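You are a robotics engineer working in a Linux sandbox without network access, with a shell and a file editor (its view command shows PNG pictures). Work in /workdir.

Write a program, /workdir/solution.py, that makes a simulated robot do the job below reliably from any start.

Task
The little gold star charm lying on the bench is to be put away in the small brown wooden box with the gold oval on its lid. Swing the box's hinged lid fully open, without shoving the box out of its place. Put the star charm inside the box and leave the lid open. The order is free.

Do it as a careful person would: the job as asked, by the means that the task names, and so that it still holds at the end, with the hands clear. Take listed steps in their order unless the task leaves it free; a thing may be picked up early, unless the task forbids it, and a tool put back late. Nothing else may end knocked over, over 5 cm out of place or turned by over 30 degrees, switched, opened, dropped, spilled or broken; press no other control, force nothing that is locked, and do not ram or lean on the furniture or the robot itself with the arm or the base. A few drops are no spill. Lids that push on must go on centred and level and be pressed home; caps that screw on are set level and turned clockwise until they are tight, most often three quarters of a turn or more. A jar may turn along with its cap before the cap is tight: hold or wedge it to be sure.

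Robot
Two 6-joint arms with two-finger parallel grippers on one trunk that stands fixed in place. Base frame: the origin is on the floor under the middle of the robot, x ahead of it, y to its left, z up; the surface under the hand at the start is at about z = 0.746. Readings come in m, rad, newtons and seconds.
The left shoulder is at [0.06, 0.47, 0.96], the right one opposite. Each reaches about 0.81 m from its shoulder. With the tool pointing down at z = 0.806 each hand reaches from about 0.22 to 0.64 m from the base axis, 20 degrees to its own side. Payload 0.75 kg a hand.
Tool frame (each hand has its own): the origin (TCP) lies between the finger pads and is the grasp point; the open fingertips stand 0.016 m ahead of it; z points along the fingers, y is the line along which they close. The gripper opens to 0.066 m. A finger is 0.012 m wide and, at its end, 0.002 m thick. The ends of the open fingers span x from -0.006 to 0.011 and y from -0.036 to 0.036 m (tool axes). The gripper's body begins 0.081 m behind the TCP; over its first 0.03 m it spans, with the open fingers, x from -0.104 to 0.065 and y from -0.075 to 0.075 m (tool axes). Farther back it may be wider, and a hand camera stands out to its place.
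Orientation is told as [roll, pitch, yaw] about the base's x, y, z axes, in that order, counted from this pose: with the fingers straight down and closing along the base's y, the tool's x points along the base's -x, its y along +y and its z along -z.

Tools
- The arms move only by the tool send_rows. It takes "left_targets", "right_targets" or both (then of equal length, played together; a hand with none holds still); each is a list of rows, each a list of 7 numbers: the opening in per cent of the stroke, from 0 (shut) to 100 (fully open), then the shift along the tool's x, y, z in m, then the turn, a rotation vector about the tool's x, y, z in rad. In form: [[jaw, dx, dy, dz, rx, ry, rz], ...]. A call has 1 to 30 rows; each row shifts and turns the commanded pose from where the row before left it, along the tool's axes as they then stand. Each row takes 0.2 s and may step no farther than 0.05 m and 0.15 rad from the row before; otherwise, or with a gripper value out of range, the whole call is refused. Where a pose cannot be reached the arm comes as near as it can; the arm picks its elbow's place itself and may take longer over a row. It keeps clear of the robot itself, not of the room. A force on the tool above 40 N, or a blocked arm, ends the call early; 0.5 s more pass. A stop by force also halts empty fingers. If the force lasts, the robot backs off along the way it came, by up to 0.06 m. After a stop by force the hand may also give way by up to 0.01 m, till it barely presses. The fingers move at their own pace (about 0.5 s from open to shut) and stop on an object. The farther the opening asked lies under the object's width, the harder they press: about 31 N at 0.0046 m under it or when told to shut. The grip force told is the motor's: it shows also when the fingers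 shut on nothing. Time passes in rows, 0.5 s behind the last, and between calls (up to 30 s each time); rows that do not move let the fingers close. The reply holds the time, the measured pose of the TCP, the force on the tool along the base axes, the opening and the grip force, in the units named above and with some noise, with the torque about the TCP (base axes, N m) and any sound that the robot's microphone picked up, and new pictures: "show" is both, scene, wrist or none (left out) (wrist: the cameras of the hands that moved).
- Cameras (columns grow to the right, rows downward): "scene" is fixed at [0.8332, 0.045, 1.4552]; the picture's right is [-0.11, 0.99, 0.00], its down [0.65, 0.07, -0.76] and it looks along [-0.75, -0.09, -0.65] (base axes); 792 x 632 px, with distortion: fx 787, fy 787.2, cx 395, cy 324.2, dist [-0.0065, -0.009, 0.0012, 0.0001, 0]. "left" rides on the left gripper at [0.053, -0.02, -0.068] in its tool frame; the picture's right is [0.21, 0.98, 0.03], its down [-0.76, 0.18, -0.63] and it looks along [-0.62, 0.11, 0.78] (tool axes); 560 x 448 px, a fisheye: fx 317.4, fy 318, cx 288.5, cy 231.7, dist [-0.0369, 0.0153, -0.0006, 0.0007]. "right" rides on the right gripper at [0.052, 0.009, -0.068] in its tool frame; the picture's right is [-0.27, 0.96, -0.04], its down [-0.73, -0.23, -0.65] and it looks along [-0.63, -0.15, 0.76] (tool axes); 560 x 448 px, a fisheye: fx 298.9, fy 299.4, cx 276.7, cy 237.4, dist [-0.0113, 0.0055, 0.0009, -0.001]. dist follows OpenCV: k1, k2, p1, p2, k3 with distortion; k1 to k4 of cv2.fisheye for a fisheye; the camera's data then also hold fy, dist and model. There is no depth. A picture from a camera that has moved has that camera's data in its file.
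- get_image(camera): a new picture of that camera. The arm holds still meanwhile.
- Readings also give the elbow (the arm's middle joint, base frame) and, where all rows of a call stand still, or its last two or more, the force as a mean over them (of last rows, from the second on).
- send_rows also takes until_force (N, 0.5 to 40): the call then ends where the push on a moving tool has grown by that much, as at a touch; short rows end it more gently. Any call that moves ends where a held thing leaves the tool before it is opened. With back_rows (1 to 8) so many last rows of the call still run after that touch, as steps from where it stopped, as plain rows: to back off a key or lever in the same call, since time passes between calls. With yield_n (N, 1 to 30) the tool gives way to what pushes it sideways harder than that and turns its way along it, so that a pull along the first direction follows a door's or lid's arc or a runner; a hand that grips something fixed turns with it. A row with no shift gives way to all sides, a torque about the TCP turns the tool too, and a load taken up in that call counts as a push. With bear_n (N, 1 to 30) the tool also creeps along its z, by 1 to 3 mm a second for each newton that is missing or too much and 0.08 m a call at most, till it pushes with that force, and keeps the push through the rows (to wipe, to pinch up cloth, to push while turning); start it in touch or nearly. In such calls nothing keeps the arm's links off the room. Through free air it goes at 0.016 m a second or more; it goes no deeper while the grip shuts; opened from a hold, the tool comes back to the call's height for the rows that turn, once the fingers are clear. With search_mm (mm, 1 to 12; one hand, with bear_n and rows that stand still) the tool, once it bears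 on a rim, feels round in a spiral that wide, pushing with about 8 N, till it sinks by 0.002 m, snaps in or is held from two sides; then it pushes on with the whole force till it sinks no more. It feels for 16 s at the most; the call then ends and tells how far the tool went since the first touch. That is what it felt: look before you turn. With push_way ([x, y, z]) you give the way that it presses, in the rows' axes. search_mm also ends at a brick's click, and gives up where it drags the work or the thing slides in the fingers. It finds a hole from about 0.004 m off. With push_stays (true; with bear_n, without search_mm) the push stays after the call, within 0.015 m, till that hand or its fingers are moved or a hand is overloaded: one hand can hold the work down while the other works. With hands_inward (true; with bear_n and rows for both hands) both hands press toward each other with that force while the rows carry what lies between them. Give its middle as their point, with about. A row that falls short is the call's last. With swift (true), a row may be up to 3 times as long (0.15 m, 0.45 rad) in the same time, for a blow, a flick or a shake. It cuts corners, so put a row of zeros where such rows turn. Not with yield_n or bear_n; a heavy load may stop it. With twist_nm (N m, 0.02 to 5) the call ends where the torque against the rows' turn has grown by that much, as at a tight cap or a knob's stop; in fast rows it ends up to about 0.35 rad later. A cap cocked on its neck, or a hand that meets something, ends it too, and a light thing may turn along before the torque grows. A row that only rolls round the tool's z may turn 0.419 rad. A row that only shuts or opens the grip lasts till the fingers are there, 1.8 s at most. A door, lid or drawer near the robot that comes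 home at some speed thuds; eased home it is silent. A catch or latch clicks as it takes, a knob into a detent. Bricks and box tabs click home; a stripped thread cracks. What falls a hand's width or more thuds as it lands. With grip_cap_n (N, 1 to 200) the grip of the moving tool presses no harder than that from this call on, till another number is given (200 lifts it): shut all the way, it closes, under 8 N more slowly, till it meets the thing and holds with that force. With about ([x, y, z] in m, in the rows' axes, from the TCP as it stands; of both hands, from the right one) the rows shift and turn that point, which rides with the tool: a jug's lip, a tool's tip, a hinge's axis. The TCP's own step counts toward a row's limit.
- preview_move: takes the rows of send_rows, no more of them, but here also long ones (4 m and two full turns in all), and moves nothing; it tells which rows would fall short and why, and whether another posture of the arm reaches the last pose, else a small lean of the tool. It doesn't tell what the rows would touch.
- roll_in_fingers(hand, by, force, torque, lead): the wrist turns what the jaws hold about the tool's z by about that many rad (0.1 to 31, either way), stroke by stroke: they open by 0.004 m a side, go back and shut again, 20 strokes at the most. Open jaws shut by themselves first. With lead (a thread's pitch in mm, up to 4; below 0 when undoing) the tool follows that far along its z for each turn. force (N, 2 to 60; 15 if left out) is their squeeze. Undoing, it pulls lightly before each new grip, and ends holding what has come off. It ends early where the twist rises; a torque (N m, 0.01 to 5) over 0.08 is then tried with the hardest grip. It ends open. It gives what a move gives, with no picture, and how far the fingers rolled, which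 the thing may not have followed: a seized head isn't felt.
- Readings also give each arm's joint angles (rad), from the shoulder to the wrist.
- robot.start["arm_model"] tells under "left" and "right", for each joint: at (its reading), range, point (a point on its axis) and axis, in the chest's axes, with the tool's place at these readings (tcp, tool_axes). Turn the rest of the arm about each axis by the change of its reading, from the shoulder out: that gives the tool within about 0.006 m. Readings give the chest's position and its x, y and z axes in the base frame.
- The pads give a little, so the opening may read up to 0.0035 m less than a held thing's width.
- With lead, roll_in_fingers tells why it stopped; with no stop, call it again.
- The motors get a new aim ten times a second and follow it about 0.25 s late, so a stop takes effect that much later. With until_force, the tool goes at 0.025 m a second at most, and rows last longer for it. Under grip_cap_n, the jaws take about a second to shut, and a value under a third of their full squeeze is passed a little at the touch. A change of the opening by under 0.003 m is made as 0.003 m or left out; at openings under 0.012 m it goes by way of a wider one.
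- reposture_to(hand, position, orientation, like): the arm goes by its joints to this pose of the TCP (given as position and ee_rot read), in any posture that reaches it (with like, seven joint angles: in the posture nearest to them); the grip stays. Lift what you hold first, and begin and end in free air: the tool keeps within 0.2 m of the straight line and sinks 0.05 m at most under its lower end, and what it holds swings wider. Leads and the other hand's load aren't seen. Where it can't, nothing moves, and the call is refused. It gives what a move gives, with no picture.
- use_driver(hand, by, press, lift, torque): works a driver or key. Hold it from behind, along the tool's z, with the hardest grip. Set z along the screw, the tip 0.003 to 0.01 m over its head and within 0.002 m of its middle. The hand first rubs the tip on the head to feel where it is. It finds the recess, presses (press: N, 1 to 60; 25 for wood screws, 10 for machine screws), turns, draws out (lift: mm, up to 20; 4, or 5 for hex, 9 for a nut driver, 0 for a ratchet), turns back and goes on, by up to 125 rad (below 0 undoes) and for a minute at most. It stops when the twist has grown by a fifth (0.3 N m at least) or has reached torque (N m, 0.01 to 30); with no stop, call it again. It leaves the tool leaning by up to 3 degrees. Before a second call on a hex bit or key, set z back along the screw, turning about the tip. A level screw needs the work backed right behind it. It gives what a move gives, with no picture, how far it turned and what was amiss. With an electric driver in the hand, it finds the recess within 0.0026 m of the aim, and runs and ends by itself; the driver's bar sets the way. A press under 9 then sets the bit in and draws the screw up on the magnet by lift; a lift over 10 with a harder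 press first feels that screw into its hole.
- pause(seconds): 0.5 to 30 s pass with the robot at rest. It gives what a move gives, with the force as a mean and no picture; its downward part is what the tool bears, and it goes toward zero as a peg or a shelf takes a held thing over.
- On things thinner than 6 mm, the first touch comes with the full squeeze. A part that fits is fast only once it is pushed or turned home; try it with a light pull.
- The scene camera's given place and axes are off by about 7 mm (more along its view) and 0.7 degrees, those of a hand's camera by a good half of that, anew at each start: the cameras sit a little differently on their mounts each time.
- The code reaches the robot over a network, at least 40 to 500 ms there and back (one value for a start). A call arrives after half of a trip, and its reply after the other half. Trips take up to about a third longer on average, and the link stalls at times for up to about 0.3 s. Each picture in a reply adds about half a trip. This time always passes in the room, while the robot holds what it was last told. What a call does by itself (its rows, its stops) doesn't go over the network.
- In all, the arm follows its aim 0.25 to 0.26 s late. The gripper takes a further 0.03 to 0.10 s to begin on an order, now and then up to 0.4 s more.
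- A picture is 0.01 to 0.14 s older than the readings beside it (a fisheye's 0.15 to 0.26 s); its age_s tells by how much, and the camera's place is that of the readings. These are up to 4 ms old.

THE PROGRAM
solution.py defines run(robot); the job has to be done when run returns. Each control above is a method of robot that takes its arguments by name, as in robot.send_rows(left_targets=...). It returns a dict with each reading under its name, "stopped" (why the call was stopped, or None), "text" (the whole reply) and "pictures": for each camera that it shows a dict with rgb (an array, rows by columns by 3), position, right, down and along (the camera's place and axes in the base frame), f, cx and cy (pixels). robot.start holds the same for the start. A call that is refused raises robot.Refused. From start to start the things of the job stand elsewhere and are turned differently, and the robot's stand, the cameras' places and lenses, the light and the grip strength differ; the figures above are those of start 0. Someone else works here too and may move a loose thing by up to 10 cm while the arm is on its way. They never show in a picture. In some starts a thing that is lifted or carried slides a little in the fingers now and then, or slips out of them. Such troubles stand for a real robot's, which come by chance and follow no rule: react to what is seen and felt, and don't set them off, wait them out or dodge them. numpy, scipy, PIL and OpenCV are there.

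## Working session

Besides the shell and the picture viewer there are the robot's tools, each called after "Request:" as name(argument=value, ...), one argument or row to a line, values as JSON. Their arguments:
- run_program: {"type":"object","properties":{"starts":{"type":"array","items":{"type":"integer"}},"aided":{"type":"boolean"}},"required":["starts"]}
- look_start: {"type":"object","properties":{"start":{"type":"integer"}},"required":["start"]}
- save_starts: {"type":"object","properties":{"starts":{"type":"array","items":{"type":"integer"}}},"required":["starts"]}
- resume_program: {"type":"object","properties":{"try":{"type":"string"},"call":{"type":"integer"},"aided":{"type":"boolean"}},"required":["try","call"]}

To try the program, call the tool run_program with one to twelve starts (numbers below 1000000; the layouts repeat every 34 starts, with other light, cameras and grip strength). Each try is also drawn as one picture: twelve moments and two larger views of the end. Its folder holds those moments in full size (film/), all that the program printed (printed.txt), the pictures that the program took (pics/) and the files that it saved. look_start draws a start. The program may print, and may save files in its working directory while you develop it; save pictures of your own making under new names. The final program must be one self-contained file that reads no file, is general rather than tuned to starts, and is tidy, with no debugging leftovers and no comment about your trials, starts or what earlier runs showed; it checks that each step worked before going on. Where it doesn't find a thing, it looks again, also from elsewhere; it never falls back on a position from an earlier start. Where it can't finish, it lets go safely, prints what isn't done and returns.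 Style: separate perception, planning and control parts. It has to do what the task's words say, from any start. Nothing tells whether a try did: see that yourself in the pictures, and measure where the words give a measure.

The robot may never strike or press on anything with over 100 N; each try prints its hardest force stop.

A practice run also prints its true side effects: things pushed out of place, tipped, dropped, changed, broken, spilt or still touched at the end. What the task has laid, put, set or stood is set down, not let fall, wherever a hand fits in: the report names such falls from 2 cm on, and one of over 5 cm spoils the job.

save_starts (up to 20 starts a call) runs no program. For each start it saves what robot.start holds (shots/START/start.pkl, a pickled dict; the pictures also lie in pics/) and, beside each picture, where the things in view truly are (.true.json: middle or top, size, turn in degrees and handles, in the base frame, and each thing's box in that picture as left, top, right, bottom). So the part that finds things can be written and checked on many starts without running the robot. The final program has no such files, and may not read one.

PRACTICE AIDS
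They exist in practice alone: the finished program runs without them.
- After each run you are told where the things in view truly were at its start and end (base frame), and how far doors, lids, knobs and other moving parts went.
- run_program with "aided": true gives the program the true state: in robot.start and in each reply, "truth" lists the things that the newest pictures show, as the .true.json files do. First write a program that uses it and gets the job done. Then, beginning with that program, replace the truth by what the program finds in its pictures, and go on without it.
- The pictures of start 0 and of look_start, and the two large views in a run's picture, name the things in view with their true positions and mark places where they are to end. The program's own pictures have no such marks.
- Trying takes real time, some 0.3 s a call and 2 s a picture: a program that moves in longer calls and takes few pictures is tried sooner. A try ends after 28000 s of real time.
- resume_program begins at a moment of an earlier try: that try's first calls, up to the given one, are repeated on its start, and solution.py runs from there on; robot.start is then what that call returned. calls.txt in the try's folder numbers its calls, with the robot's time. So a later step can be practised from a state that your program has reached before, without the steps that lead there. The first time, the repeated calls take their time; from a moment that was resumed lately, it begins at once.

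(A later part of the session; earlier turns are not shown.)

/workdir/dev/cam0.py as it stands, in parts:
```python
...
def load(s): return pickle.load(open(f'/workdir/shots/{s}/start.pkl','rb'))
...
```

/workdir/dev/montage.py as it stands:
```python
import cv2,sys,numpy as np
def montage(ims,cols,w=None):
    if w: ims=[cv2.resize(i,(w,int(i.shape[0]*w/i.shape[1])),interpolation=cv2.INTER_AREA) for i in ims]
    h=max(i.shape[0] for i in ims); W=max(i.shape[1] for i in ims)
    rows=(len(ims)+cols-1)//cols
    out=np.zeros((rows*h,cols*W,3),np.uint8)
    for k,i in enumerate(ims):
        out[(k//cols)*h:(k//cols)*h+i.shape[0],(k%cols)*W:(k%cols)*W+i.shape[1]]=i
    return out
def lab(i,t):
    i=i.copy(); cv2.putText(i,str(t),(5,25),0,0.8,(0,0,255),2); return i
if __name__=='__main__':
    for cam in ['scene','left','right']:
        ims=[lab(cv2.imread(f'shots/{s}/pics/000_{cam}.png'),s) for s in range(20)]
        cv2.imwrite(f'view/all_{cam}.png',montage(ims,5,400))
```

```bash
cd /workdir && ls . src dev runs && cat src/00_head.py src/10_picture.py
```

```text
.:
dev
pics
runs
shots
solution.py
src
start0
view

dev:
a1.py
arm1.py
build.sh
cam0.py
col.py
crops.py
dims.py
e1.py
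e2.py
e3.py
e4.py
e5.py
exp_base.py
fitfinger.py
kin0.py
lib.py
montage.py
t1.py
t2.py
tips.py
util.py

runs:
002_start6
003_start0
003_start1
004_start10
005_start16
005_start5
005_start8
006_start15
006_start16
006_start19
006_start3
006_start5

src:
00_head.py
10_picture.py
11_fingers.py
12_box.py
20_kin.py
"""Open the wooden box's lid and put the gold star charm inside.

Perception fits models of the box, the star and the fingers to the pictures.
Planning picks the hand and the tool poses that reach and keep clear.
Control moves the soft arms there by eye and checks each step.
"""
import copy
import itertools
from dataclasses import dataclass, replace

import cv2
import numpy as np
from scipy.spatial.transform import Rotation

UP = np.array([0.0, 0.0, 1.0])
HANDS = ("left", "right")


# ================================================================== geometry

def unit(v):
    v = np.asarray(v, float)
    return v / (np.linalg.norm(v, axis=-1, keepdims=True) + 1e-12)


def turn(rotvec):
    return Rotation.from_rotvec(rotvec).as_matrix()


def rotvec_of(matrix):
    return Rotation.from_matrix(matrix).as_rotvec()


def heading(yaw):
    return np.array([np.cos(yaw), np.sin(yaw), 0.0])


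def level(v):
    return np.asarray(v) * [1.0, 1.0, 0.0]


@dataclass(frozen=True)
class Pose:
    """A frame: its origin and its axes (the columns)."""
    origin: np.ndarray
    axes: np.ndarray

    def to_world(self, points):
        return np.asarray(points) @ self.axes.T + self.origin

    def to_local(self, points):
        return (np.asarray(points) - self.origin) @ self.axes

    def inverse(self):
        return Pose(-self.origin @ self.axes, self.axes.T)

    def shifted(self, shift):
        return Pose(self.origin + shift, self.axes)

    def nudged(self, step):
        """Shifted by step[:3] and turned about its own origin by step[3:6]."""
        return Pose(self.origin + step[:3], turn(step[3:6]) @ self.axes)

    def __matmul__(self, other):
        return Pose(self.to_world(other.origin), self.axes @ other.axes)


@dataclass(frozen=True)
class Block:
    """A cuboid, given by its lowest and highest corner in a frame."""
    pose: Pose
    low: np.ndarray
    high: np.ndarray

    def corners(self):
        return self.pose.to_world(list(itertools.product(*zip(self.low, self.high))))

    def distance(self, points):
        """How far the points lie outside; below zero inside."""
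        local = self.pose.to_local(points)
        beyond = np.maximum(self.low - local, local - self.high)
        return np.linalg.norm(np.maximum(beyond, 0), axis=-1) + np.minimum(beyond.max(-1), 0)

    def entry(self, eye, points):
        """Where the lines from the eye (0) through the points (1) enter; inf if they miss."""
        start = self.pose.to_local(eye)
        way = self.pose.to_local(points) - start + 1e-12
        a, b = (self.low - start) / way, (self.high - start) / way
        near, far = np.minimum(a, b).max(-1), np.maximum(a, b).min(-1)
        return np.where((near < far) & (far > 0), near, np.inf)


# ================================================================ perception

BENCH_Z = 0.75  # rough height of the bench; the hand cameras measure the true one
BENCH_LOW, BENCH_HIGH = np.array([0.17, -0.45]), np.array([0.60, 0.45])  # the part searched


class Picture:
    """A picture with its camera and its colour maps (relative to the bench's colour)."""

    def __init__(self, data):
        axes = Rotation.from_matrix(np.column_stack([data["right"], data["down"], data["along"]]))
        self.pose = Pose(np.array(data["position"], float), axes.as_matrix())
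        self.focal = np.array([data["f"], data.get("fy", data["f"])])
        self.centre = np.array([data["cx"], data["cy"]])
        self.fisheye = data.get("model") == "fisheye"
        self.dist = np.array(data.get("dist", np.zeros(5)), float)
        self.size = np.array(data["rgb"].shape[1::-1])
        self.hidden = np.zeros(data["rgb"].shape[:2], np.float32)

        raw = cv2.GaussianBlur(np.asarray(data["rgb"], np.float32), (0, 0), 0.8)
        self.glare = float((raw.min(2) > 250).mean())
        self.rgb = raw / self._bench_colour(raw)
        self.light = self.rgb.mean(2)
        log = np.log(self.rgb + 0.06)
        self.yellow = log[..., 1] - log[..., 2]
        self.red = log[..., 0] - log[..., 1]
        clipped_red = np.log(255 / (raw[..., 2] + 1)) - np.log(255 / (self._bench_colour(raw)[2] + 1))
        self.red = np.where(raw[..., 0] > 252, np.maximum(self.red, np.minimum(clipped_red, 0.3)), self.red)
        self.red = self.red.astype(np.float32)

    def _bench_colour(self, raw):
        grid = np.stack(np.meshgrid(np.arange(0.24, 0.52, 0.008), np.arange(-0.4, 0.4, 0.008), BENCH_Z), -1)
        pixels = self.project(grid.reshape(-1, 3))
        pixels = pixels[self.inside(pixels)].astype(int)
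        colours = raw[pixels[:, 1], pixels[:, 0]] if len(pixels) > 30 else raw[::8, ::8].reshape(-1, 3)
        darkest = colours.min(1)
        return np.median(colours[darkest >= 0.75 * np.percentile(darkest, 92)], axis=0) + 1e-3

    def seen_from(self, pose):
        """The same picture, with the camera taken to stand at this pose."""
        other = copy.copy(self)
        other.pose = pose
        return other

    def _distort(self, x, y):
        if self.fisheye:
            r2 = x * x + y * y
            gain = 1 + r2 * np.polyval(self.dist[3::-1], r2)
            return np.stack([x * gain, y * gain], -1)
        k1, k2, p1, p2, k3 = self.dist
        r2 = np.minimum(x * x + y * y, 1.0)
        gain = 1 + r2 * (k1 + r2 * (k2 + r2 * k3))
        return np.stack([x * gain + 2 * p1 * x * y + p2 * (r2 + 2 * x * x),
                         y * gain + 2 * p2 * x * y + p1 * (r2 + 2 * y * y)], -1)

    def project(self, points):
        x, y, z = np.moveaxis(self.pose.to_local(points), -1, 0)
        if self.fisheye:
            r = np.hypot(x, y) + 1e-12
            scale = np.arctan2(r, z) / r
        else:
            scale = 1 / np.maximum(z, 1e-3)
        return self._distort(x * scale, y * scale) * self.focal + self.centre

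    def ray(self, pixel):
        wanted = (np.asarray(pixel, float) - self.centre) / self.focal
        xy = wanted.copy()
        for _ in range(8):
            xy += wanted - self._distort(*xy)
        r = np.linalg.norm(xy) + 1e-12
        way = np.r_[xy * np.sin(r) / r, np.cos(r)] if self.fisheye else np.r_[xy, 1.0]
        return self.pose.axes @ unit(way)

    def on_level(self, pixel, z):
        """The point at height z that shows at this pixel."""
        ray = self.ray(pixel)
        return self.pose.origin + ray * (z - self.pose.origin[2]) / min(ray[2], -1e-3)

    def pixels_per_metre(self, point):
        return self.focal[0] / np.linalg.norm(point - self.pose.origin)

    def inside(self, pixels):
        ok = ((pixels >= 3) & (pixels <= self.size - 4)).all(-1)
        if self.fisheye:
            ok &= np.linalg.norm(pixels - self.centre, axis=-1) < 0.52 * self.size[0]
        return ok

    def shows(self, pixels):
        return self.inside(pixels) & (sample(self.hidden, pixels) < 0.5)


def sample(image, pixels):
    """Interpolated values of an image at an array of pixels."""
    grid = np.asarray(pixels, np.float32).reshape(-1, pixels.shape[-2], 2)
    values = cv2.remap(image, grid, None, cv2.INTER_LINEAR, borderMode=cv2.BORDER_REPLICATE)
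    return values.reshape(pixels.shape[:-1] + image.shape[2:])


@dataclass
class Edges:
    """Points on a model's edges, each with the edge's direction, its outer side and its kind."""
    points: np.ndarray
    along: np.ndarray
    outward: np.ndarray
    kinds: np.ndarray

    def __getitem__(self, keep):
        return Edges(self.points[keep], self.along[keep], self.outward[keep], self.kinds[keep])

    @staticmethod
    def of(points, along, outward, kind):
        return Edges(points, np.broadcast_to(along, points.shape), np.broadcast_to(outward, points.shape),
                     np.full(len(points), kind))

    @staticmethod
    def join(parts):
        return Edges(*(np.concatenate([getattr(p, name) for p in parts])
                       for name in ("points", "along", "outward", "kinds")))

    def in_picture(self, picture):
        """Their pixels and the outward normals there."""
        pixels = picture.project(self.points)
        along = unit(picture.project(self.points + 1e-4 * self.along) - pixels)
        normals = along[:, ::-1] * [1, -1]
        outward = picture.project(self.points + 1e-4 * self.outward) - pixels
        return pixels, normals * np.sign((normals * outward).sum(1, keepdims=True))


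def seek_edges(picture, edges, strength_of, reach):
    """Search across each edge point for the picture's edge.

    Gives the pixels found, the normals, the distances and the strengths (1 and more is a clear edge).
    """
    pixels, normals = edges.in_picture(picture)
    steps = np.linspace(-reach, reach, 41)

    def across(image, offset):
        return sample(image, pixels[:, None] + normals[:, None] * (steps + offset)[None, :, None])

    strength = strength_of(across, edges.kinds)
    best = (strength * np.exp(-0.5 * (steps / reach) ** 2)).argmax(1)
    peak = strength[np.arange(len(best)), best] * (np.abs(steps[best]) < reach)
    return pixels + normals * steps[best][:, None], normals, steps[best], peak


def robust_fit(misses_of, weights, state, spread, scale):
    """The state that makes the misses (pixels) small, held near zero by its expected spread."""
    for _ in range(4):
        misses = misses_of(state)
        slopes = np.column_stack([(misses_of(state + 1e-3 * step) - misses) / 1e-3 for step in np.diag(spread)])
        w = weights / (1 + (misses / scale) ** 2) ** 2 / scale ** 2 / 4
        state = state - spread * np.linalg.solve(slopes.T @ (slopes * w[:, None]) + np.eye(len(state)),
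                                                 slopes.T @ (w * misses) + state / spread)
    return state
```

```bash
cd /workdir && cat src/11_fingers.py src/12_box.py src/20_kin.py
```

```text
# ---- the fingers, in the tool frame; y counts from the pad outward

FINGERTIP = np.array([0.0022, 0.0, 0.016])
FINGER_END = np.array([[0.0072, 0.0021, 0.016], [0.0072, 0.0001, 0.016],
                       [-0.0027, 0.0001, 0.016], [-0.0027, 0.0021, 0.016]])
FINGER_FLARE = np.array([[0.197, 0.437, -1], [0.197, 0.1, -1], [-0.356, 0.1, -1], [-0.356, 0.437, -1]])


def finger_section(width, side, back):
    """The four corners of a finger's cross-section so far behind its end."""
    return (FINGER_END + back * FINGER_FLARE + [0, width / 2, 0]) * [1, side, 1]


def finger_edges(width):
    parts = []
    for side in (-1, 1):
        end, rear = finger_section(width, side, 0), finger_section(width, side, 0.03)
        for a, b, count, outward in ((rear[0], end[0], 16, [1.0, 0, 0]), (end[1], end[2], 8, [0, -side, 0.0]),
                                     (end[2], rear[2], 16, [0, -side, 0.0])):
            parts.append(Edges.of(a + np.linspace(0.1, 0.9, count)[:, None] * (b - a), unit(b - a), outward, "finger"))
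    return Edges.join(parts)


def fit_camera_mount(picture, width):
    """Where a hand camera truly sits, from how it sees the fingers; the picture is in the tool frame.

    Gives the camera's pose and the share of the fingers' outline that agrees with it.
    """
    edges, given = finger_edges(width), picture.pose

    def contrast(shift):
        pixels, normals = edges.in_picture(picture.seen_from(given.shifted(shift)))
        outer, inner = (sample(picture.light, pixels + k * normals) for k in (4, -4))
        return np.mean((outer - inner) / (outer + inner + 0.1))

    def strength_of(across, _):
        return (across(picture.light, 1) - across(picture.light, -1)) / 0.08

    shift = max(itertools.product(np.arange(-0.012, 0.0121, 0.002), repeat=3), key=contrast)
    state, spread = np.r_[shift, 0, 0, 0], np.array([0.004] * 3 + [0.004] * 3)
    for reach in (8, 5, 3, 2):
        found, normals, _, strength = seek_edges(picture.seen_from(given.nudged(state)), edges, strength_of, reach)

        def misses_of(step):
            return ((picture.seen_from(given.nudged(step)).project(edges.points) - found) * normals).sum(1)

        weights = np.clip(strength, 0, 1)
        state = robust_fit(misses_of, weights, state, spread, 0.45 * reach)
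    return given.nudged(state), float(np.mean(weights * (np.abs(misses_of(state)) < 1.0)))


def finger_mask(picture, width):
    """Where the fingers hide the view; the picture is in the tool frame."""
    mask = np.zeros(picture.hidden.shape, np.uint8)
    for side, back in itertools.product((-1, 1), np.arange(0, 0.075, 0.005)):
        corners = np.vstack([finger_section(width, side, back), finger_section(width, side, back + 0.005)])
        cv2.fillConvexPoly(mask, cv2.convexHull(picture.project(corners).astype(np.int32)), 1)
    return cv2.dilate(mask, cv2.getStructuringElement(cv2.MORPH_ELLIPSE, (9, 9))).astype(np.float32)


# ---- the box. Its frame stands on the bench under its middle, with x toward the tab.
#      The lid's frame lies in the hinge.

BODY = np.array([-0.0425, -0.06, 0.0]), np.array([0.0425, 0.06, 0.062])
HINGE = np.array([-0.0425, 0.0, 0.064])
LID = np.array([0.0, -0.0602, -0.002]), np.array([0.0853, 0.0602, 0.0083])
TAB = np.array([0.085, -0.007, 0.0]), np.array([0.095, 0.007, 0.004])
CRANK = np.array([0.056, 0.015, 0.026]), np.array([0.076, 0.023, 0.034])
OVAL = np.array([0.0225, 0.036])
DOT = np.array([0.0062, 0.0066])
ROUNDING = {"body": 0.0006, "lid": 0.0033, "tab": 0.001}
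FULLY_OPEN = np.radians(100)


@dataclass(frozen=True)
class Box:
    pose: Pose
    angle: float  # of the lid
    score: float = 0.0  # share of the model's edges that the picture bore out

    @property
    def front(self):
        return self.pose.axes[:, 0]

    @property
    def side(self):
        return self.pose.axes[:, 1]

    @property
    def lid(self):
        return self.pose @ Pose(HINGE, turn([0, -self.angle, 0]))

    def blocks(self):
        lid = self.lid
        return {"body": Block(self.pose, *BODY), "lid": Block(lid, *LID), "tab": Block(lid, *TAB)}

    def nudged(self, step):
        return Box(self.pose.nudged(step), self.angle + step[6])


def outline_edges(block, eye, rounding, spacing, kind):
    """Points on the outline of a cuboid with rounded edges."""
    low, high = block.low + rounding, block.high - rounding
    local_eye = block.pose.to_local(eye)
    facing = np.array([local_eye < low, local_eye > high])
    parts = []
    for k, a, b in itertools.product(range(3), (0, 1), (0, 1)):
        i, j = (k + 1) % 3, (k + 2) % 3
        if facing[a, i] == facing[b, j]:
            continue
        count = max(1, int((high[k] - low[k]) / spacing))
        points = np.empty((count, 3))
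        points[:, i], points[:, j] = (low, high)[a][i], (low, high)[b][j]
        points[:, k] = low[k] + (high[k] - low[k]) * (np.arange(count) + 0.5) / count
        outward = unit(np.cross(np.eye(3)[k], points[0] - local_eye))
        outward *= np.sign(outward @ (points[0] - (low + high) / 2))
        parts.append(Edges.of(block.pose.to_world(points + rounding * outward), block.pose.axes[:, k],
                              block.pose.axes @ outward, kind))
    return Edges.join(parts)


def inlay_edges(lid, radii, count, kind):
    """Points on a gold ellipse in the middle of the lid's top."""
    t = np.arange(count) * 2 * np.pi / count
    outward = np.column_stack([radii[0] * np.cos(t), radii[1] * np.sin(t), 0 * t])
    along = np.column_stack([-radii[0] * np.sin(t), radii[1] * np.cos(t), 0 * t])
    middle = [(LID[0][0] + LID[1][0]) / 2, 0, LID[1][2]]
    return Edges.of(lid.to_world(outward + middle), unit(along) @ lid.axes.T, unit(outward) @ lid.axes.T, kind)


def box_edges(picture, box):
    """The edges of the box that this picture should show."""
    eye, blocks, lid = picture.pose.origin, box.blocks(), box.lid
    parts = []
    for name, block in blocks.items():
        edges = outline_edges(block, eye, ROUNDING[name], 0.002 if name == "tab" else 0.004, name)
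        beside = edges.points + 0.002 * edges.outward
        keep = np.ones(len(beside), bool)
        for other in blocks.keys() - {name}:
            keep &= blocks[other].entry(eye, beside) > (1.02 if name == "tab" else 1e3)
        parts.append(edges[keep])
    if unit(lid.to_local(eye) - LID[1] * [0.5, 0, 1])[2] > 0.25:
        parts += [inlay_edges(lid, OVAL, 48, "oval"), inlay_edges(lid, DOT, 12, "dot")]
    edges = Edges.join(parts)
    return edges[picture.shows(picture.project(edges.points))]


def box_edge_strength(picture, box):
    """How to tell the box's edges: wood against the rest, gold lines on wood, the tab's rim."""
    green = np.ascontiguousarray(picture.rgb[..., 1:].mean(2))
    line = max(2.0, 0.0015 * picture.pixels_per_metre(box.lid.origin))

    def strength_of(across, kinds):
        contrast = np.linalg.norm(across(picture.rgb, 1) - across(picture.rgb, -1), axis=-1)
        sharp = np.sqrt(contrast / 0.05)
        wood = np.clip((across(picture.red, -2.5) - across(picture.red, 2.5)) / 0.08, 0, 1)
        oval = (across(green, 0) - np.maximum(across(green, -line), across(green, line))) / 0.03
        dot = (across(green, -1) - across(green, 1)) / 0.04
        kinds = kinds[:, None]
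        return np.select([kinds == "oval", kinds == "dot", kinds == "tab"], [oval, dot, sharp], wood * sharp)

    return strength_of


def fit_box(picture, guess, spread, reaches=(12, 8, 5, 3, 2.5)):
    """Pull a guess of the box onto the picture's edges."""
    state = np.zeros(7)
    strength_of = box_edge_strength(picture, guess)
    for reach in reaches:
        box = guess.nudged(state)
        edges = box_edges(picture, box)
        if len(edges.points) < 25:
            return replace(guess, score=0.0)
        found, normals, _, strength = seek_edges(picture, edges, strength_of, reach)
        on_body = (edges.kinds == "body")[:, None]
        local = np.where(on_body, box.pose.to_local(edges.points), box.lid.to_local(edges.points))

        def misses_of(step):
            moved = guess.nudged(step)
            points = np.where(on_body, moved.pose.to_world(local), moved.lid.to_world(local))
            return ((picture.project(points) - found) * normals).sum(1)

        weights = np.clip(strength, 0, 1)
        state = robust_fit(misses_of, weights, state, spread, 0.45 * reach)
    score = (weights * np.exp(-0.5 * (misses_of(state) / 1.2) ** 2)).sum() / (len(weights) + 10)
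    return replace(guess.nudged(state), score=float(score))


def wood_map(picture, shrink):
    """A small map: +1 on wood, -1 on other things, 0 where the dark robot may hide the box."""
    wood = np.clip((picture.red - 0.11) / 0.05, -1, 1)
    wood[((picture.light < 0.33) & (wood < 0.5)) | (picture.hidden > 0.5)] = 0
    return cv2.resize(wood, None, fx=1 / shrink, fy=1 / shrink, interpolation=cv2.INTER_AREA)


def slide_onto_wood(picture, wood, shrink, box, slack):
    """Move a guess across the view, by up to slack (m), to where its silhouette covers most wood."""
    middle = box.pose.to_world([0, 0, 0.05])
    room = int(min(slack * picture.pixels_per_metre(middle), 150) / shrink) + 1
    shape = np.zeros((wood.shape[0] + 2 * room, wood.shape[1] + 2 * room), np.uint8)
    for name in ("body", "lid"):
        corners = box.blocks()[name].corners()
        pixels = picture.project((corners[:, None] + corners[None]).reshape(-1, 3) / 2)
        cv2.fillConvexPoly(shape, cv2.convexHull((16 * (pixels / shrink + room - 0.4)).astype(np.int32)), 1, shift=4)
    x, y, w, h = cv2.boundingRect(shape)
    if w == 0:
        return -np.inf, box
    window = np.pad(wood, 2 * room)[y:y + h + 2 * room, x:x + w + 2 * room]
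    cover = cv2.matchTemplate(window, shape[y:y + h, x:x + w].astype(np.float32), cv2.TM_CCORR)
    _, best, _, place = cv2.minMaxLoc(cover)
    pixel = picture.project(middle) + (np.array(place) - room) * shrink
    return best, replace(box, pose=box.pose.shifted(picture.on_level(pixel, middle[2]) - middle))


def best_box(picture, guesses, slack, spread, tries):
    """The best fit among the guesses whose silhouettes suit the picture most."""
    shrink = 4 if picture.fisheye else 2
    wood = wood_map(picture, shrink)
    slid = sorted((slide_onto_wood(picture, wood, shrink, g, slack) for g in guesses), key=lambda s: -s[0])
    fits = [fit_box(picture, box, spread) for _, box in slid[:tries]]
    return max(fits, key=lambda box: box.score, default=None)


def box_spread(picture):
    """How far off a guess may be: a hand camera's given axes are off by degrees, the scene's far less."""
    tilt = 0.07 if picture.fisheye else 0.01
    return np.array([0.03, 0.03, 0.015, tilt, tilt, 0.2, 0.25])


def upright(origin, yaw):
    return Pose(np.asarray(origin, float), turn(yaw * UP))


def on_bench(point):
    return bool((point[:2] > BENCH_LOW).all() and (point[:2] < BENCH_HIGH).all())


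def find_box(picture, angles=(0.03, 0.25)):
    """Search the whole picture for the box, with its lid near one of these angles."""
    mask = cv2.morphologyEx((picture.red > 0.12).astype(np.uint8), cv2.MORPH_OPEN, np.ones((5, 5), np.uint8))
    _, _, stats, middles = cv2.connectedComponentsWithStats(mask)
    guesses = []
    for area, pixel in zip(stats[1:, cv2.CC_STAT_AREA], middles[1:]):
        middle = picture.on_level(pixel, BENCH_Z + 0.04)
        if on_bench(middle) and area > 0.003 * picture.pixels_per_metre(middle) ** 2:
            guesses += [Box(upright(middle - 0.04 * UP, yaw), angle)
                        for yaw in np.radians(np.arange(0, 360, 12)) for angle in angles]
    box = best_box(picture, guesses, 0.04, box_spread(picture), 16)
    return box if box and box.score > 0.4 else None


# ================================================================== planning
# A hand's pose is that of its fingertips: the tool's axes, set midway between the fingers' ends.

JOINTS = [0, 1, 3, 4, 5, 6]  # the third of the seven readings is no joint
TIP_IN_TOOL = Pose(FINGERTIP, np.eye(3))


class Kinematics:
    def __init__(self, start, hand):
        model = start["arm_model"][hand]
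        chest = Pose(np.array(start["chest position"]), np.array(start["chest axes"]).T)
        self.rest = np.array(model["at"])[JOINTS]
        self.low, self.high = np.array(model["range"])[JOINTS].T
        self.points = chest.to_world(model["point"])[JOINTS]
        self.axes = unit(np.array(model["axis"])[JOINTS] @ chest.axes.T)
        tool_axes = Rotation.from_matrix(chest.axes @ np.array(model["tool_axes"]).T).as_matrix()
        self.tip = Pose(chest.to_world(model["tcp"]), tool_axes) @ TIP_IN_TOOL
        self.shoulder = self.points[1]
        self.wrist_in_tip = self.tip.to_local(self.points[4])

    def chain(self, joints):
        """The fingertips' pose, and each joint's point and axis."""
        link, points, axes = Pose(np.zeros(3), np.eye(3)), [], []
        for point, axis, spin in zip(self.points, self.axes, turn(self.axes * (joints - self.rest)[:, None])):
            points.append(link.to_world(point))
            axes.append(link.axes @ axis)
            link = link @ Pose(point - spin @ point, spin)
        return link @ self.tip, np.array(points), np.array(axes)

    def forward(self, joints):
        return self.chain(joints)[0]

    def inverse(self, pose, near):
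        """The joint angles for a pose, in the posture of the given ones; None if out of reach."""
        joints = np.array(near, float)
        for _ in range(40):
            tip, points, axes = self.chain(joints)
            miss = np.r_[pose.origin - tip.origin, rotvec_of(pose.axes @ tip.axes.T)]
            if np.linalg.norm(miss) < 1e-5:
                return joints
            slopes = np.vstack([np.cross(axes, tip.origin - points).T, axes.T])
            step = slopes.T @ np.linalg.solve(slopes @ slopes.T + 1e-6 * np.eye(6), miss)
            joints += step * min(1.0, 0.4 / np.abs(step).max())
        return None


def tool_axes(camera_side, pointing):
    """Tool axes whose z points this way and whose x, the camera's side, is nearest to that way."""
    z = unit(pointing)
    y = unit(np.cross(z, camera_side))
    return np.column_stack([np.cross(y, z), y, z])


def between(a, b, step=0.02, angle_step=0.1):
    """Poses along the straight way from a to b, without a."""
    spin = rotvec_of(b.axes @ a.axes.T)
    count = int(max(np.linalg.norm(b.origin - a.origin) / step, np.linalg.norm(spin) / angle_step)) + 1
    return [a.nudged(np.r_[b.origin - a.origin, spin] * k / count) for k in range(1, count + 1)]
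```

```bash
cd /workdir && cat dev/arm1.py dev/e5.py dev/util.py dev/build.sh
```

```text
import pickle
LOG=[];OUT=open('out.txt','w')
np.set_printoptions(suppress=True,linewidth=200,precision=1)
def say(*a): print(*a,file=OUT,flush=True)
def things(r):
    t=r.get('truth') or []
    return {x['name']:x for x in t}
def tbox(T):
    b=T['music box'];l=T['music box lid'];ax=np.array(l['axis']);f=np.cross(UP,ax)
    y1=np.arctan2(f[1],f[0]);y2=np.radians(b['yaw']-90);y=np.angle(np.exp(1j*y1)+np.exp(1j*y2))
    return Box(upright([b['centre'][0],b['centre'][1],b['centre'][2]-0.031],y),np.radians(l['now']))
def run(robot):
    try: main(robot)
    finally: pickle.dump(dict(start=robot.start,log=LOG),open('log.pkl','wb'))
LAG_RISING=np.array([3,9,7,4,4,3])*1e-3
LAG_FALLING=np.array([-3,-22,-7,-3,-4,-4])*1e-3
class Arm:
    def __init__(s,robot,hand):
        s.robot,s.hand=robot,hand;s.kin=Kinematics(robot.start,hand);s.jaw=100.
        s.take(robot.start);s.aim=s.joints.copy()
        s.rising=LAG_RISING.copy();s.falling=LAG_FALLING.copy();s.error=np.zeros(6)
        p=Picture(robot.start['pictures'][hand]);s.mount,sc=fit_camera_mount(p.seen_from(s.tool.inverse()@p.pose),s.width);say('mount',sc)
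    def take(s,r):
        h=s.hand;s.reply=r
        s.tool=Pose(np.array(r[h+'_position']),Rotation.from_euler('xyz',r[h+'_ee_rot']).as_matrix()@np.diag([-1.,1,-1]))
        s.read=s.tool@TIP_IN_TOOL;s.width=r[h+'_width']
        s.joints=s.kin.inverse(s.read,np.array(r[h+'_joint angles'])[JOINTS])
    @property
    def pose(s): return s.read.nudged(s.error)
    def send(s,aims,tag='',**kw):
        rows=[];last=s.kin.forward(s.aim)@TIP_IN_TOOL.inverse()
        for a in aims:
            nx=s.kin.forward(a)@TIP_IN_TOOL.inverse()
            for p in between(last,nx,0.049,0.149):
                d=last.inverse()@p;last=p;rows.append([float(x) for x in (s.jaw,*d.origin,*rotvec_of(d.axes))])
        for k in range(0,len(rows),30):
            r=s.robot.send_rows(**{s.hand+'_targets':rows[k:k+30]},**kw)
        s.take(r);s.aim=aims[-1]
        LOG.append(dict(tag=tag,h=s.hand,r=r,aim=s.aim,q=s.joints))
    def glide(s,poses,step=0.025,tag='',dead=0.0015,**kw):
        way=[];last=s.pose
        for p in poses: way+=between(last,p,step,0.12);last=p
        q=s.joints;aim=s.aim.copy();ref=q.copy();aims=[];q0=q.copy();dirn=np.zeros(6)
        for p in way:
            q=s.kin.inverse(p.nudged(-s.error),q)
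            assert q is not None and (q>s.kin.low).all() and (q<s.kin.high).all(),q
            mv=np.abs(q-ref)>dead*np.array([1,1,1.3,3,3,8])
            dirn=np.where(mv,np.sign(q-ref),dirn)
            aim=np.where(mv,q+np.where(q>ref,s.rising,s.falling),aim);ref=np.where(mv,q,ref);aims.append(aim)
        s.send(aims,tag,**kw)
        lag=s.aim-s.joints
        s.rising=np.where(dirn>0,np.clip(lag,LAG_RISING-0.008,LAG_RISING*2+.008),s.rising);s.falling=np.where(dirn<0,np.clip(lag,LAG_FALLING*2-.008,LAG_FALLING*.5+.004),s.falling)
        T=things(s.reply);ex=''
        if 'music box lid' in T: ex+=f" lid {T['music box lid']['now']}"
        if 'music box' in T: ex+=f" box {T['music box']['centre']} {T['music box']['yaw']} {T['music box']['tilt']}"
        say(len(LOG),tag,'miss',(s.pose.origin-last.origin)*1e3,'lag',lag*1e3,'w',s.width,s.reply[s.hand+'_grasp_force'],s.reply['stopped'] or '',ex)
    def settle(s,pose,tol=0.001,n=5,tag='settle'):
        for k in range(n):
            if np.abs(s.pose.origin-pose.origin).max()<tol and np.linalg.norm(rotvec_of(s.pose.axes@pose.axes.T))<0.03: break
            s.glide([pose],tag=tag)
    def grip(s,jaw,**kw):
        s.jaw=jaw;s.send([s.aim]*3,'grip',**kw);say('grip',s.width,s.reply[s.hand+'_grasp_force'])
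    def look(s):
        r=s.robot.get_image(camera=s.hand);LOG.append(dict(tag='look',h=s.hand,r={**s.reply,**r}))
        p=Picture(r['pictures'][s.hand]);p.hidden=finger_mask(p.seen_from(s.mount),s.width)
        p.pose=s.pose@TIP_IN_TOOL.inverse()@s.mount;return p
    def locate(s,box,lid=0.01):
        p=s.look();b=best_box(p,[box.nudged(np.array([0,0,dz,0,0,y,0])) for y in (-.08,0,.08) for dz in (-.01,0,.01)],0.03,box_spread(p)*[1,1,1,1,1,1,lid],4)
        true=box.pose@b.pose.inverse()@s.pose
        e=np.r_[true.origin-s.read.origin,rotvec_of(true.axes@s.read.axes.T)]
        say('   locate',round(b.score,2),e[:3]*1e3,np.degrees(e[3:]),np.degrees(b.angle).round(1))
        return e,b
def main(robot):
    box=tbox(things(robot.start));A={h:Arm(robot,h) for h in HANDS}
    G=np.array([0.0915,0,0.002])
    def at(ang,back=0,lean=0):
        R=tool_axes(box.front*sg,-UP*np.cos(lean)-box.front*np.sin(lean))
        return Pose(replace(box,angle=ang).lid.to_world(G)+R@[0.002*sg,0,0.003-back],R)
    best=None
    for sg in (1,-1):
      for h in HANDS:
        k=A[h].kin;q=A[h].joints;ok=True
        for p in between(A[h].pose,at(box.angle,0.06),0.05,0.3)+[at(box.angle,0,0.2),at(0.8,0,0),at(1.745,0,-0.1)]:
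            q=k.inverse(p,q)
            if q is None or (q<k.low+.05).any() or (q>k.high-.05).any(): ok=False;break
        if ok and best is None: best=(h,sg)
    h,sg=best;a=A[h];o=A['left' if h=='right' else 'right'];say(best)
    o.glide([Pose(np.array([0.3,np.sign(o.kin.shoulder[1])*0.42,1.08]),o.pose.axes)],tag='park')
    a.jaw=55
    a.glide([at(box.angle,0.06)],tag='above')
    a.glide([at(box.angle,0.03,0.2)],tag='near');a.error,_=a.locate(box)
    a.glide([at(box.angle,0.012,0.2)])
    a.settle(at(box.angle,0,0.2))
    a.grip(0,grip_cap_n=4)
    for ang in np.r_[box.angle+0.04,box.angle+0.08,np.linspace(box.angle+0.12,1.745,9)]:
        a.glide([at(ang,0,0.2-0.3*ang/1.745)],step=0.005,tag=f'arc{np.degrees(ang):.0f}')
        if 'sound' in a.reply['text']: say(a.reply['text'])
        if things(a.reply)['music box']['tilt']>3: 
            for k in range(2):
                T=things(robot.pause(seconds=5));say(T['music box lid']['now'],T['music box']['tilt'])
            a.glide([at(np.radians(T['music box lid']['now']),0,0.2-0.3*ang/1.745)],step=0.005,tag='back')
            break
    a.locate(tbox(things(a.reply)))
    a.grip(55);a.glide([a.pose.shifted(UP*0.02)],tag='up')
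    a.locate(tbox(things(a.reply)))
    r=robot.get_image(camera='scene');LOG.append(dict(tag='look',h='left',r={**a.reply,**r}))
import sys,pickle,json,time,glob;sys.path.insert(0,'/workdir/dev')
import lib;from lib import *
from montage import *
from cam0 import load,truth
from exp_base import things
np.set_printoptions(suppress=True,linewidth=200,precision=2)
def tbox(T):
    b=T['music box'];l=T['music box lid'];ax=np.array(l['axis']);f=np.cross(UP,ax)
    y1=np.arctan2(f[1],f[0]);y2=np.radians(b['yaw']-90);y=np.angle(np.exp(1j*y1)+np.exp(1j*y2))
    return Box(upright([b['centre'][0],b['centre'][1],b['centre'][2]-0.031],y),np.radians(l['now']))
def cmp(b,t):
    return f"d {(b.pose.origin-t.pose.origin)*1e3} rot {np.degrees(rotvec_of(b.pose.axes@t.pose.axes.T))} lid {np.degrees(b.angle):.1f}/{np.degrees(t.angle):.1f} sc {b.score:.2f}"
def draw(pic,rgb,edges,z=2,half=None,mid=None):
    im=cv2.resize(np.ascontiguousarray(rgb[...,::-1]),None,fx=z,fy=z,interpolation=cv2.INTER_CUBIC)
    uv=pic.project(edges.points if hasattr(edges,'points') else edges)
    for u in uv: cv2.circle(im,tuple(((u+.5)*z-.5).round().astype(int)),1,(0,255,0),-1)
    if half:
        m=(((uv.min(0)+uv.max(0))/2 if mid is None else mid)*z).astype(int);im=cv2.copyMakeBorder(im,half,half,half,half,0)[m[1]:m[1]+2*half,m[0]:m[0]+2*half]
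    return im
def toolpose(r,h):
    return Pose(np.array(r[h+'_position']),Rotation.from_euler('xyz',r[h+'_ee_rot']).as_matrix()@np.diag([-1.,1,-1]))
def mount(r,h):
    p=Picture(r['pictures'][h]);tp=toolpose(r,h);g=tp.inverse()@p.pose
    m,sc=fit_camera_mount(p.seen_from(g),r[h+'_width']);return m,sc,g
def handpic(r,h,m):
    p=Picture(r['pictures'][h]);p.hidden=finger_mask(p.seen_from(m),r[h+'_width']);p.pose=toolpose(r,h)@m;return p
#!/bin/bash
cd /workdir; cat src/[0-9]*.py > dev/lib.py
```

```bash
cd /workdir && cat shots/3/pics/*scene*.true.json | python3 -c "
import json,sys
d=json.load(sys.stdin)
for t in (d if isinstance(d,list) else d.get('things',d)): print(t)
"; ls runs/006_start3 runs/006_start3/film; cat runs/006_start3/out.txt; cat runs/004_start10/printed.txt | tail -40
```

```text
{'name': 'music box lid', 'centre': [0.303, 0.152, 0.822], 'handles': [[0.304, 0.203, 0.82]], 'moves': 'turns', 'axis': [1.0, -0.01, 0.0], 'pivot': [0.302, 0.109, 0.818], 'now': -0.0, 'shut_open': [0.0, 100.0], 'box': [225, 427, 370, 549]}
{'name': 'star charm', 'centre': [0.348, -0.269, 0.757], 'size': [0.025, 0.027, 0.006], 'yaw': 166.0, 'tilt': 0, 'foot_top_z': [0.754, 0.76], 'box': [483, 275, 503, 290]}
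{'name': 'music box', 'centre': [0.303, 0.152, 0.785], 'size': [0.12, 0.085, 0.062], 'yaw': 179.0, 'tilt': 0, 'foot_top_z': [0.754, 0.816], 'box': [226, 485, 372, 582]}
{'name': 'music box crank', 'centre': [0.287, 0.214, 0.784], 'handles': [[0.284, 0.219, 0.784]], 'moves': 'turns', 'axis': [-0.01, -1.0, 0.0], 'pivot': [0.303, 0.197, 0.784], 'now': 0.5, 'shut_open': [0.0, 360.0], 'box': [258, 533, 281, 573]}
{'name': 'brush washer key', 'centre': [0.46, -0.222, 0.782], 'handles': [[0.46, -0.222, 0.784]], 'moves': 'slides', 'axis': [0.0, 0.0, -1.0], 'now': -0.0, 'shut_open': [0.0, 0.002], 'box': [398, 248, 411, 259]}
{'name': 'nail drill switch', 'centre': [0.454, 0.29, 0.784], 'handles': [[0.454, 0.29, 0.787]], 'moves': 'slides', 'axis': [0.62, -0.78, -0.02], 'now': 0.0, 'shut_open': [0.0, 0.008]}
{'name': 'nail drill', 'centre': [0.456, 0.287, 0.767], 'size': [0.14, 0.026, 0.026], 'yaw': -52.0, 'tilt': 1, 'foot_top_z': [0.753, 0.781], 'box': [78, 467, 125, 573]}
{'name': 'nail polish cap', 'centre': [0.554, 0.239, 0.809], 'size': [0.017, 0.017, 0.035], 'yaw': -56.0, 'tilt': 0, 'foot_top_z': [0.792, 0.827], 'box': [72, 411, 84, 442]}
{'name': 'brush washer mat', 'centre': [0.528, -0.227, 0.788], 'moves': 'turns', 'axis': [0.0, 0.0, 1.0], 'pivot': [0.528, -0.227, 0.786], 'now': -0.0, 'shut_open': [0.0, 360.0], 'box': [341, 210, 393, 228]}
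{'name': 'brush washer', 'centre': [0.514, -0.226, 0.793], 'size': [0.108, 0.136, 0.077], 'yaw': -94.0, 'tilt': 0, 'foot_top_z': [0.754, 0.831], 'box': [327, 180, 423, 281]}
{'name': 'gel brush', 'centre': [0.579, 0.373, 0.834], 'size': [0.012, 0.012, 0.15], 'yaw': -94.0, 'tilt': 6, 'foot_top_z': [0.759, 0.909]}
{'name': 'make-up brush', 'centre': [0.537, -0.097, 0.764], 'size': [0.16, 0.02, 0.02], 'yaw': -4.0, 'tilt': 0, 'foot_top_z': [0.754, 0.775], 'box': [258, 260, 345, 324]}
{'name': 'make-up brush', 'centre': [0.54, -0.056, 0.764], 'size': [0.16, 0.02, 0.02], 'yaw': 9.0, 'tilt': 0, 'foot_top_z': [0.754, 0.775], 'box': [226, 281, 331, 334]}
{'name': 'make-up brush', 'centre': [0.535, -0.127, 0.764], 'size': [0.16, 0.02, 0.02], 'yaw': -4.0, 'tilt': 0, 'foot_top_z': [0.754, 0.775], 'box': [274, 248, 362, 312]}
{'name': 'bangle', 'centre': [0.545, 0.033, 0.763], 'size': [0.068, 0.068, 0.009], 'yaw': -85.0, 'tilt': 0, 'foot_top_z': [0.758, 0.767], 'box': [196, 324, 252, 370]}
{'name': 'nail drill bit', 'centre': [0.511, 0.218, 0.765], 'moves': 'turns', 'axis': [0.62, -0.78, -0.02], 'pivot': [0.5, 0.233, 0.766], 'now': 0.0, 'shut_open': [0.0, 360.0], 'box': [118, 449, 128, 467]}
runs/006_start3:
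calls.txt
film
film.png
log.pkl
out.txt
pics
printed.txt
solution.py

runs/006_start3/film:
00_0s.png
01_8s.png
02_8s.png
03_13s.png
04_18s.png
05_18s.png
06_24s.png
07_24s.png
08_29s.png
09_33s.png
10_33s.png
11_33s.png
mount 0.9549004435539246
mount 1.0
('left', 1)
1 park miss [-2.2 -0.6  0.3] lag [ 12.9  -8.6  -3.  -20.7   9.4  12.8] w 0.066 0.0   lid -0.0 box [0.303, 0.152, 0.785] 179.0 0
2 above miss [0.4 0.2 2.1] lag [ 3.2 13.1  9.3  2.8 -9.1 -6.1] w 0.036 0.1   lid -0.0 box [0.303, 0.152, 0.785] 179.0 0
3 near miss [-0.2 -0.3  0.2] lag [ -6.7 -20.6   8.6  10.1  -7.1 -12.9] w 0.036 0.0   lid -0.0 box [0.303, 0.152, 0.785] 179.0 0
   locate 0.84 [0.7 4.7 1.1] [0.5 1.6 1.3] 0.0
5  miss [-0.9 -0.2  1.4] lag [ 3.7 18.3  6.3  3.4 -8.7 -6.4] w 0.036 0.0   lid -0.0 box [0.303, 0.152, 0.785] 179.0 0
6 settle miss [-0.2 -0.  -1.1] lag [ 4.4 16.8  1.6 -5.  -2.4  7.5] w 0.036 0.0   lid -0.0 box [0.303, 0.152, 0.785] 179.0 0
7 settle miss [-0.6  0.1 -1.1] lag [  0.4 -24.6  -4.2   5.6  -0.2   0.3] w 0.036 0.1   lid 0.0 box [0.303, 0.152, 0.785] 179.0 0
8 settle miss [-0.   1.6  0. ] lag [ -4.2 -22.1   2.9   5.2   3.9  -2.4] w 0.036 0.1   lid 0.0 box [0.303, 0.152, 0.785] 179.0 0
9 settle miss [-1.5  1.5 -2.8] lag [ 4.9 10.6 -6.2  3.3  1.9  3.1] w 0.036 0.1   lid 0.0 box [0.303, 0.152, 0.785] 179.0 0
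10 settle miss [-1.6  0.1 -1.7] lag [  1.4 -26.3  -4.5   4.7   2.4  -1.1] w 0.036 0.2   lid 0.0 box [0.303, 0.151, 0.785] 179.0 0
grip 0.0158 5.2
12 arc2 miss [-1.5 -1.5 -1.3] lag [ -2.3 -30.5  -5.4   5.7   2.2  -4.3] w 0.0159 5.3   lid 0.0 box [0.302, 0.151, 0.787] -180.0 2
13 arc5 miss [-0.5  0.7 -0.4] lag [ -0.7 -29.1 -10.1  -7.5   5.3  15. ] w 0.0159 5.6   lid 0.0 box [0.303, 0.154, 0.788] 180.0 4
0.0 4
0.0 4
14 back miss [2.4 0.2 1.4] lag [ 0.8 12.5  6.3  1.4 -2.9  3.6] w 0.0159 3.4   lid -0.0 box [0.305, 0.153, 0.785] 179.0 0
   locate 0.78 [ 0.3  5.5 -1.5] [-0.6  1.4  2.6] 0.0
grip 0.036 0.0
17 up miss [ 1.7 -0.5  2.5] lag [  2.4 -25.8  -4.1  -1.4  -0.5   1.8] w 0.036 0.1   lid -0.0 box [0.305, 0.153, 0.785] 179.0 0
   locate 0.82 [ 0.6  6.2 -4.9] [-0.   1.7  1.7] 0.0
```

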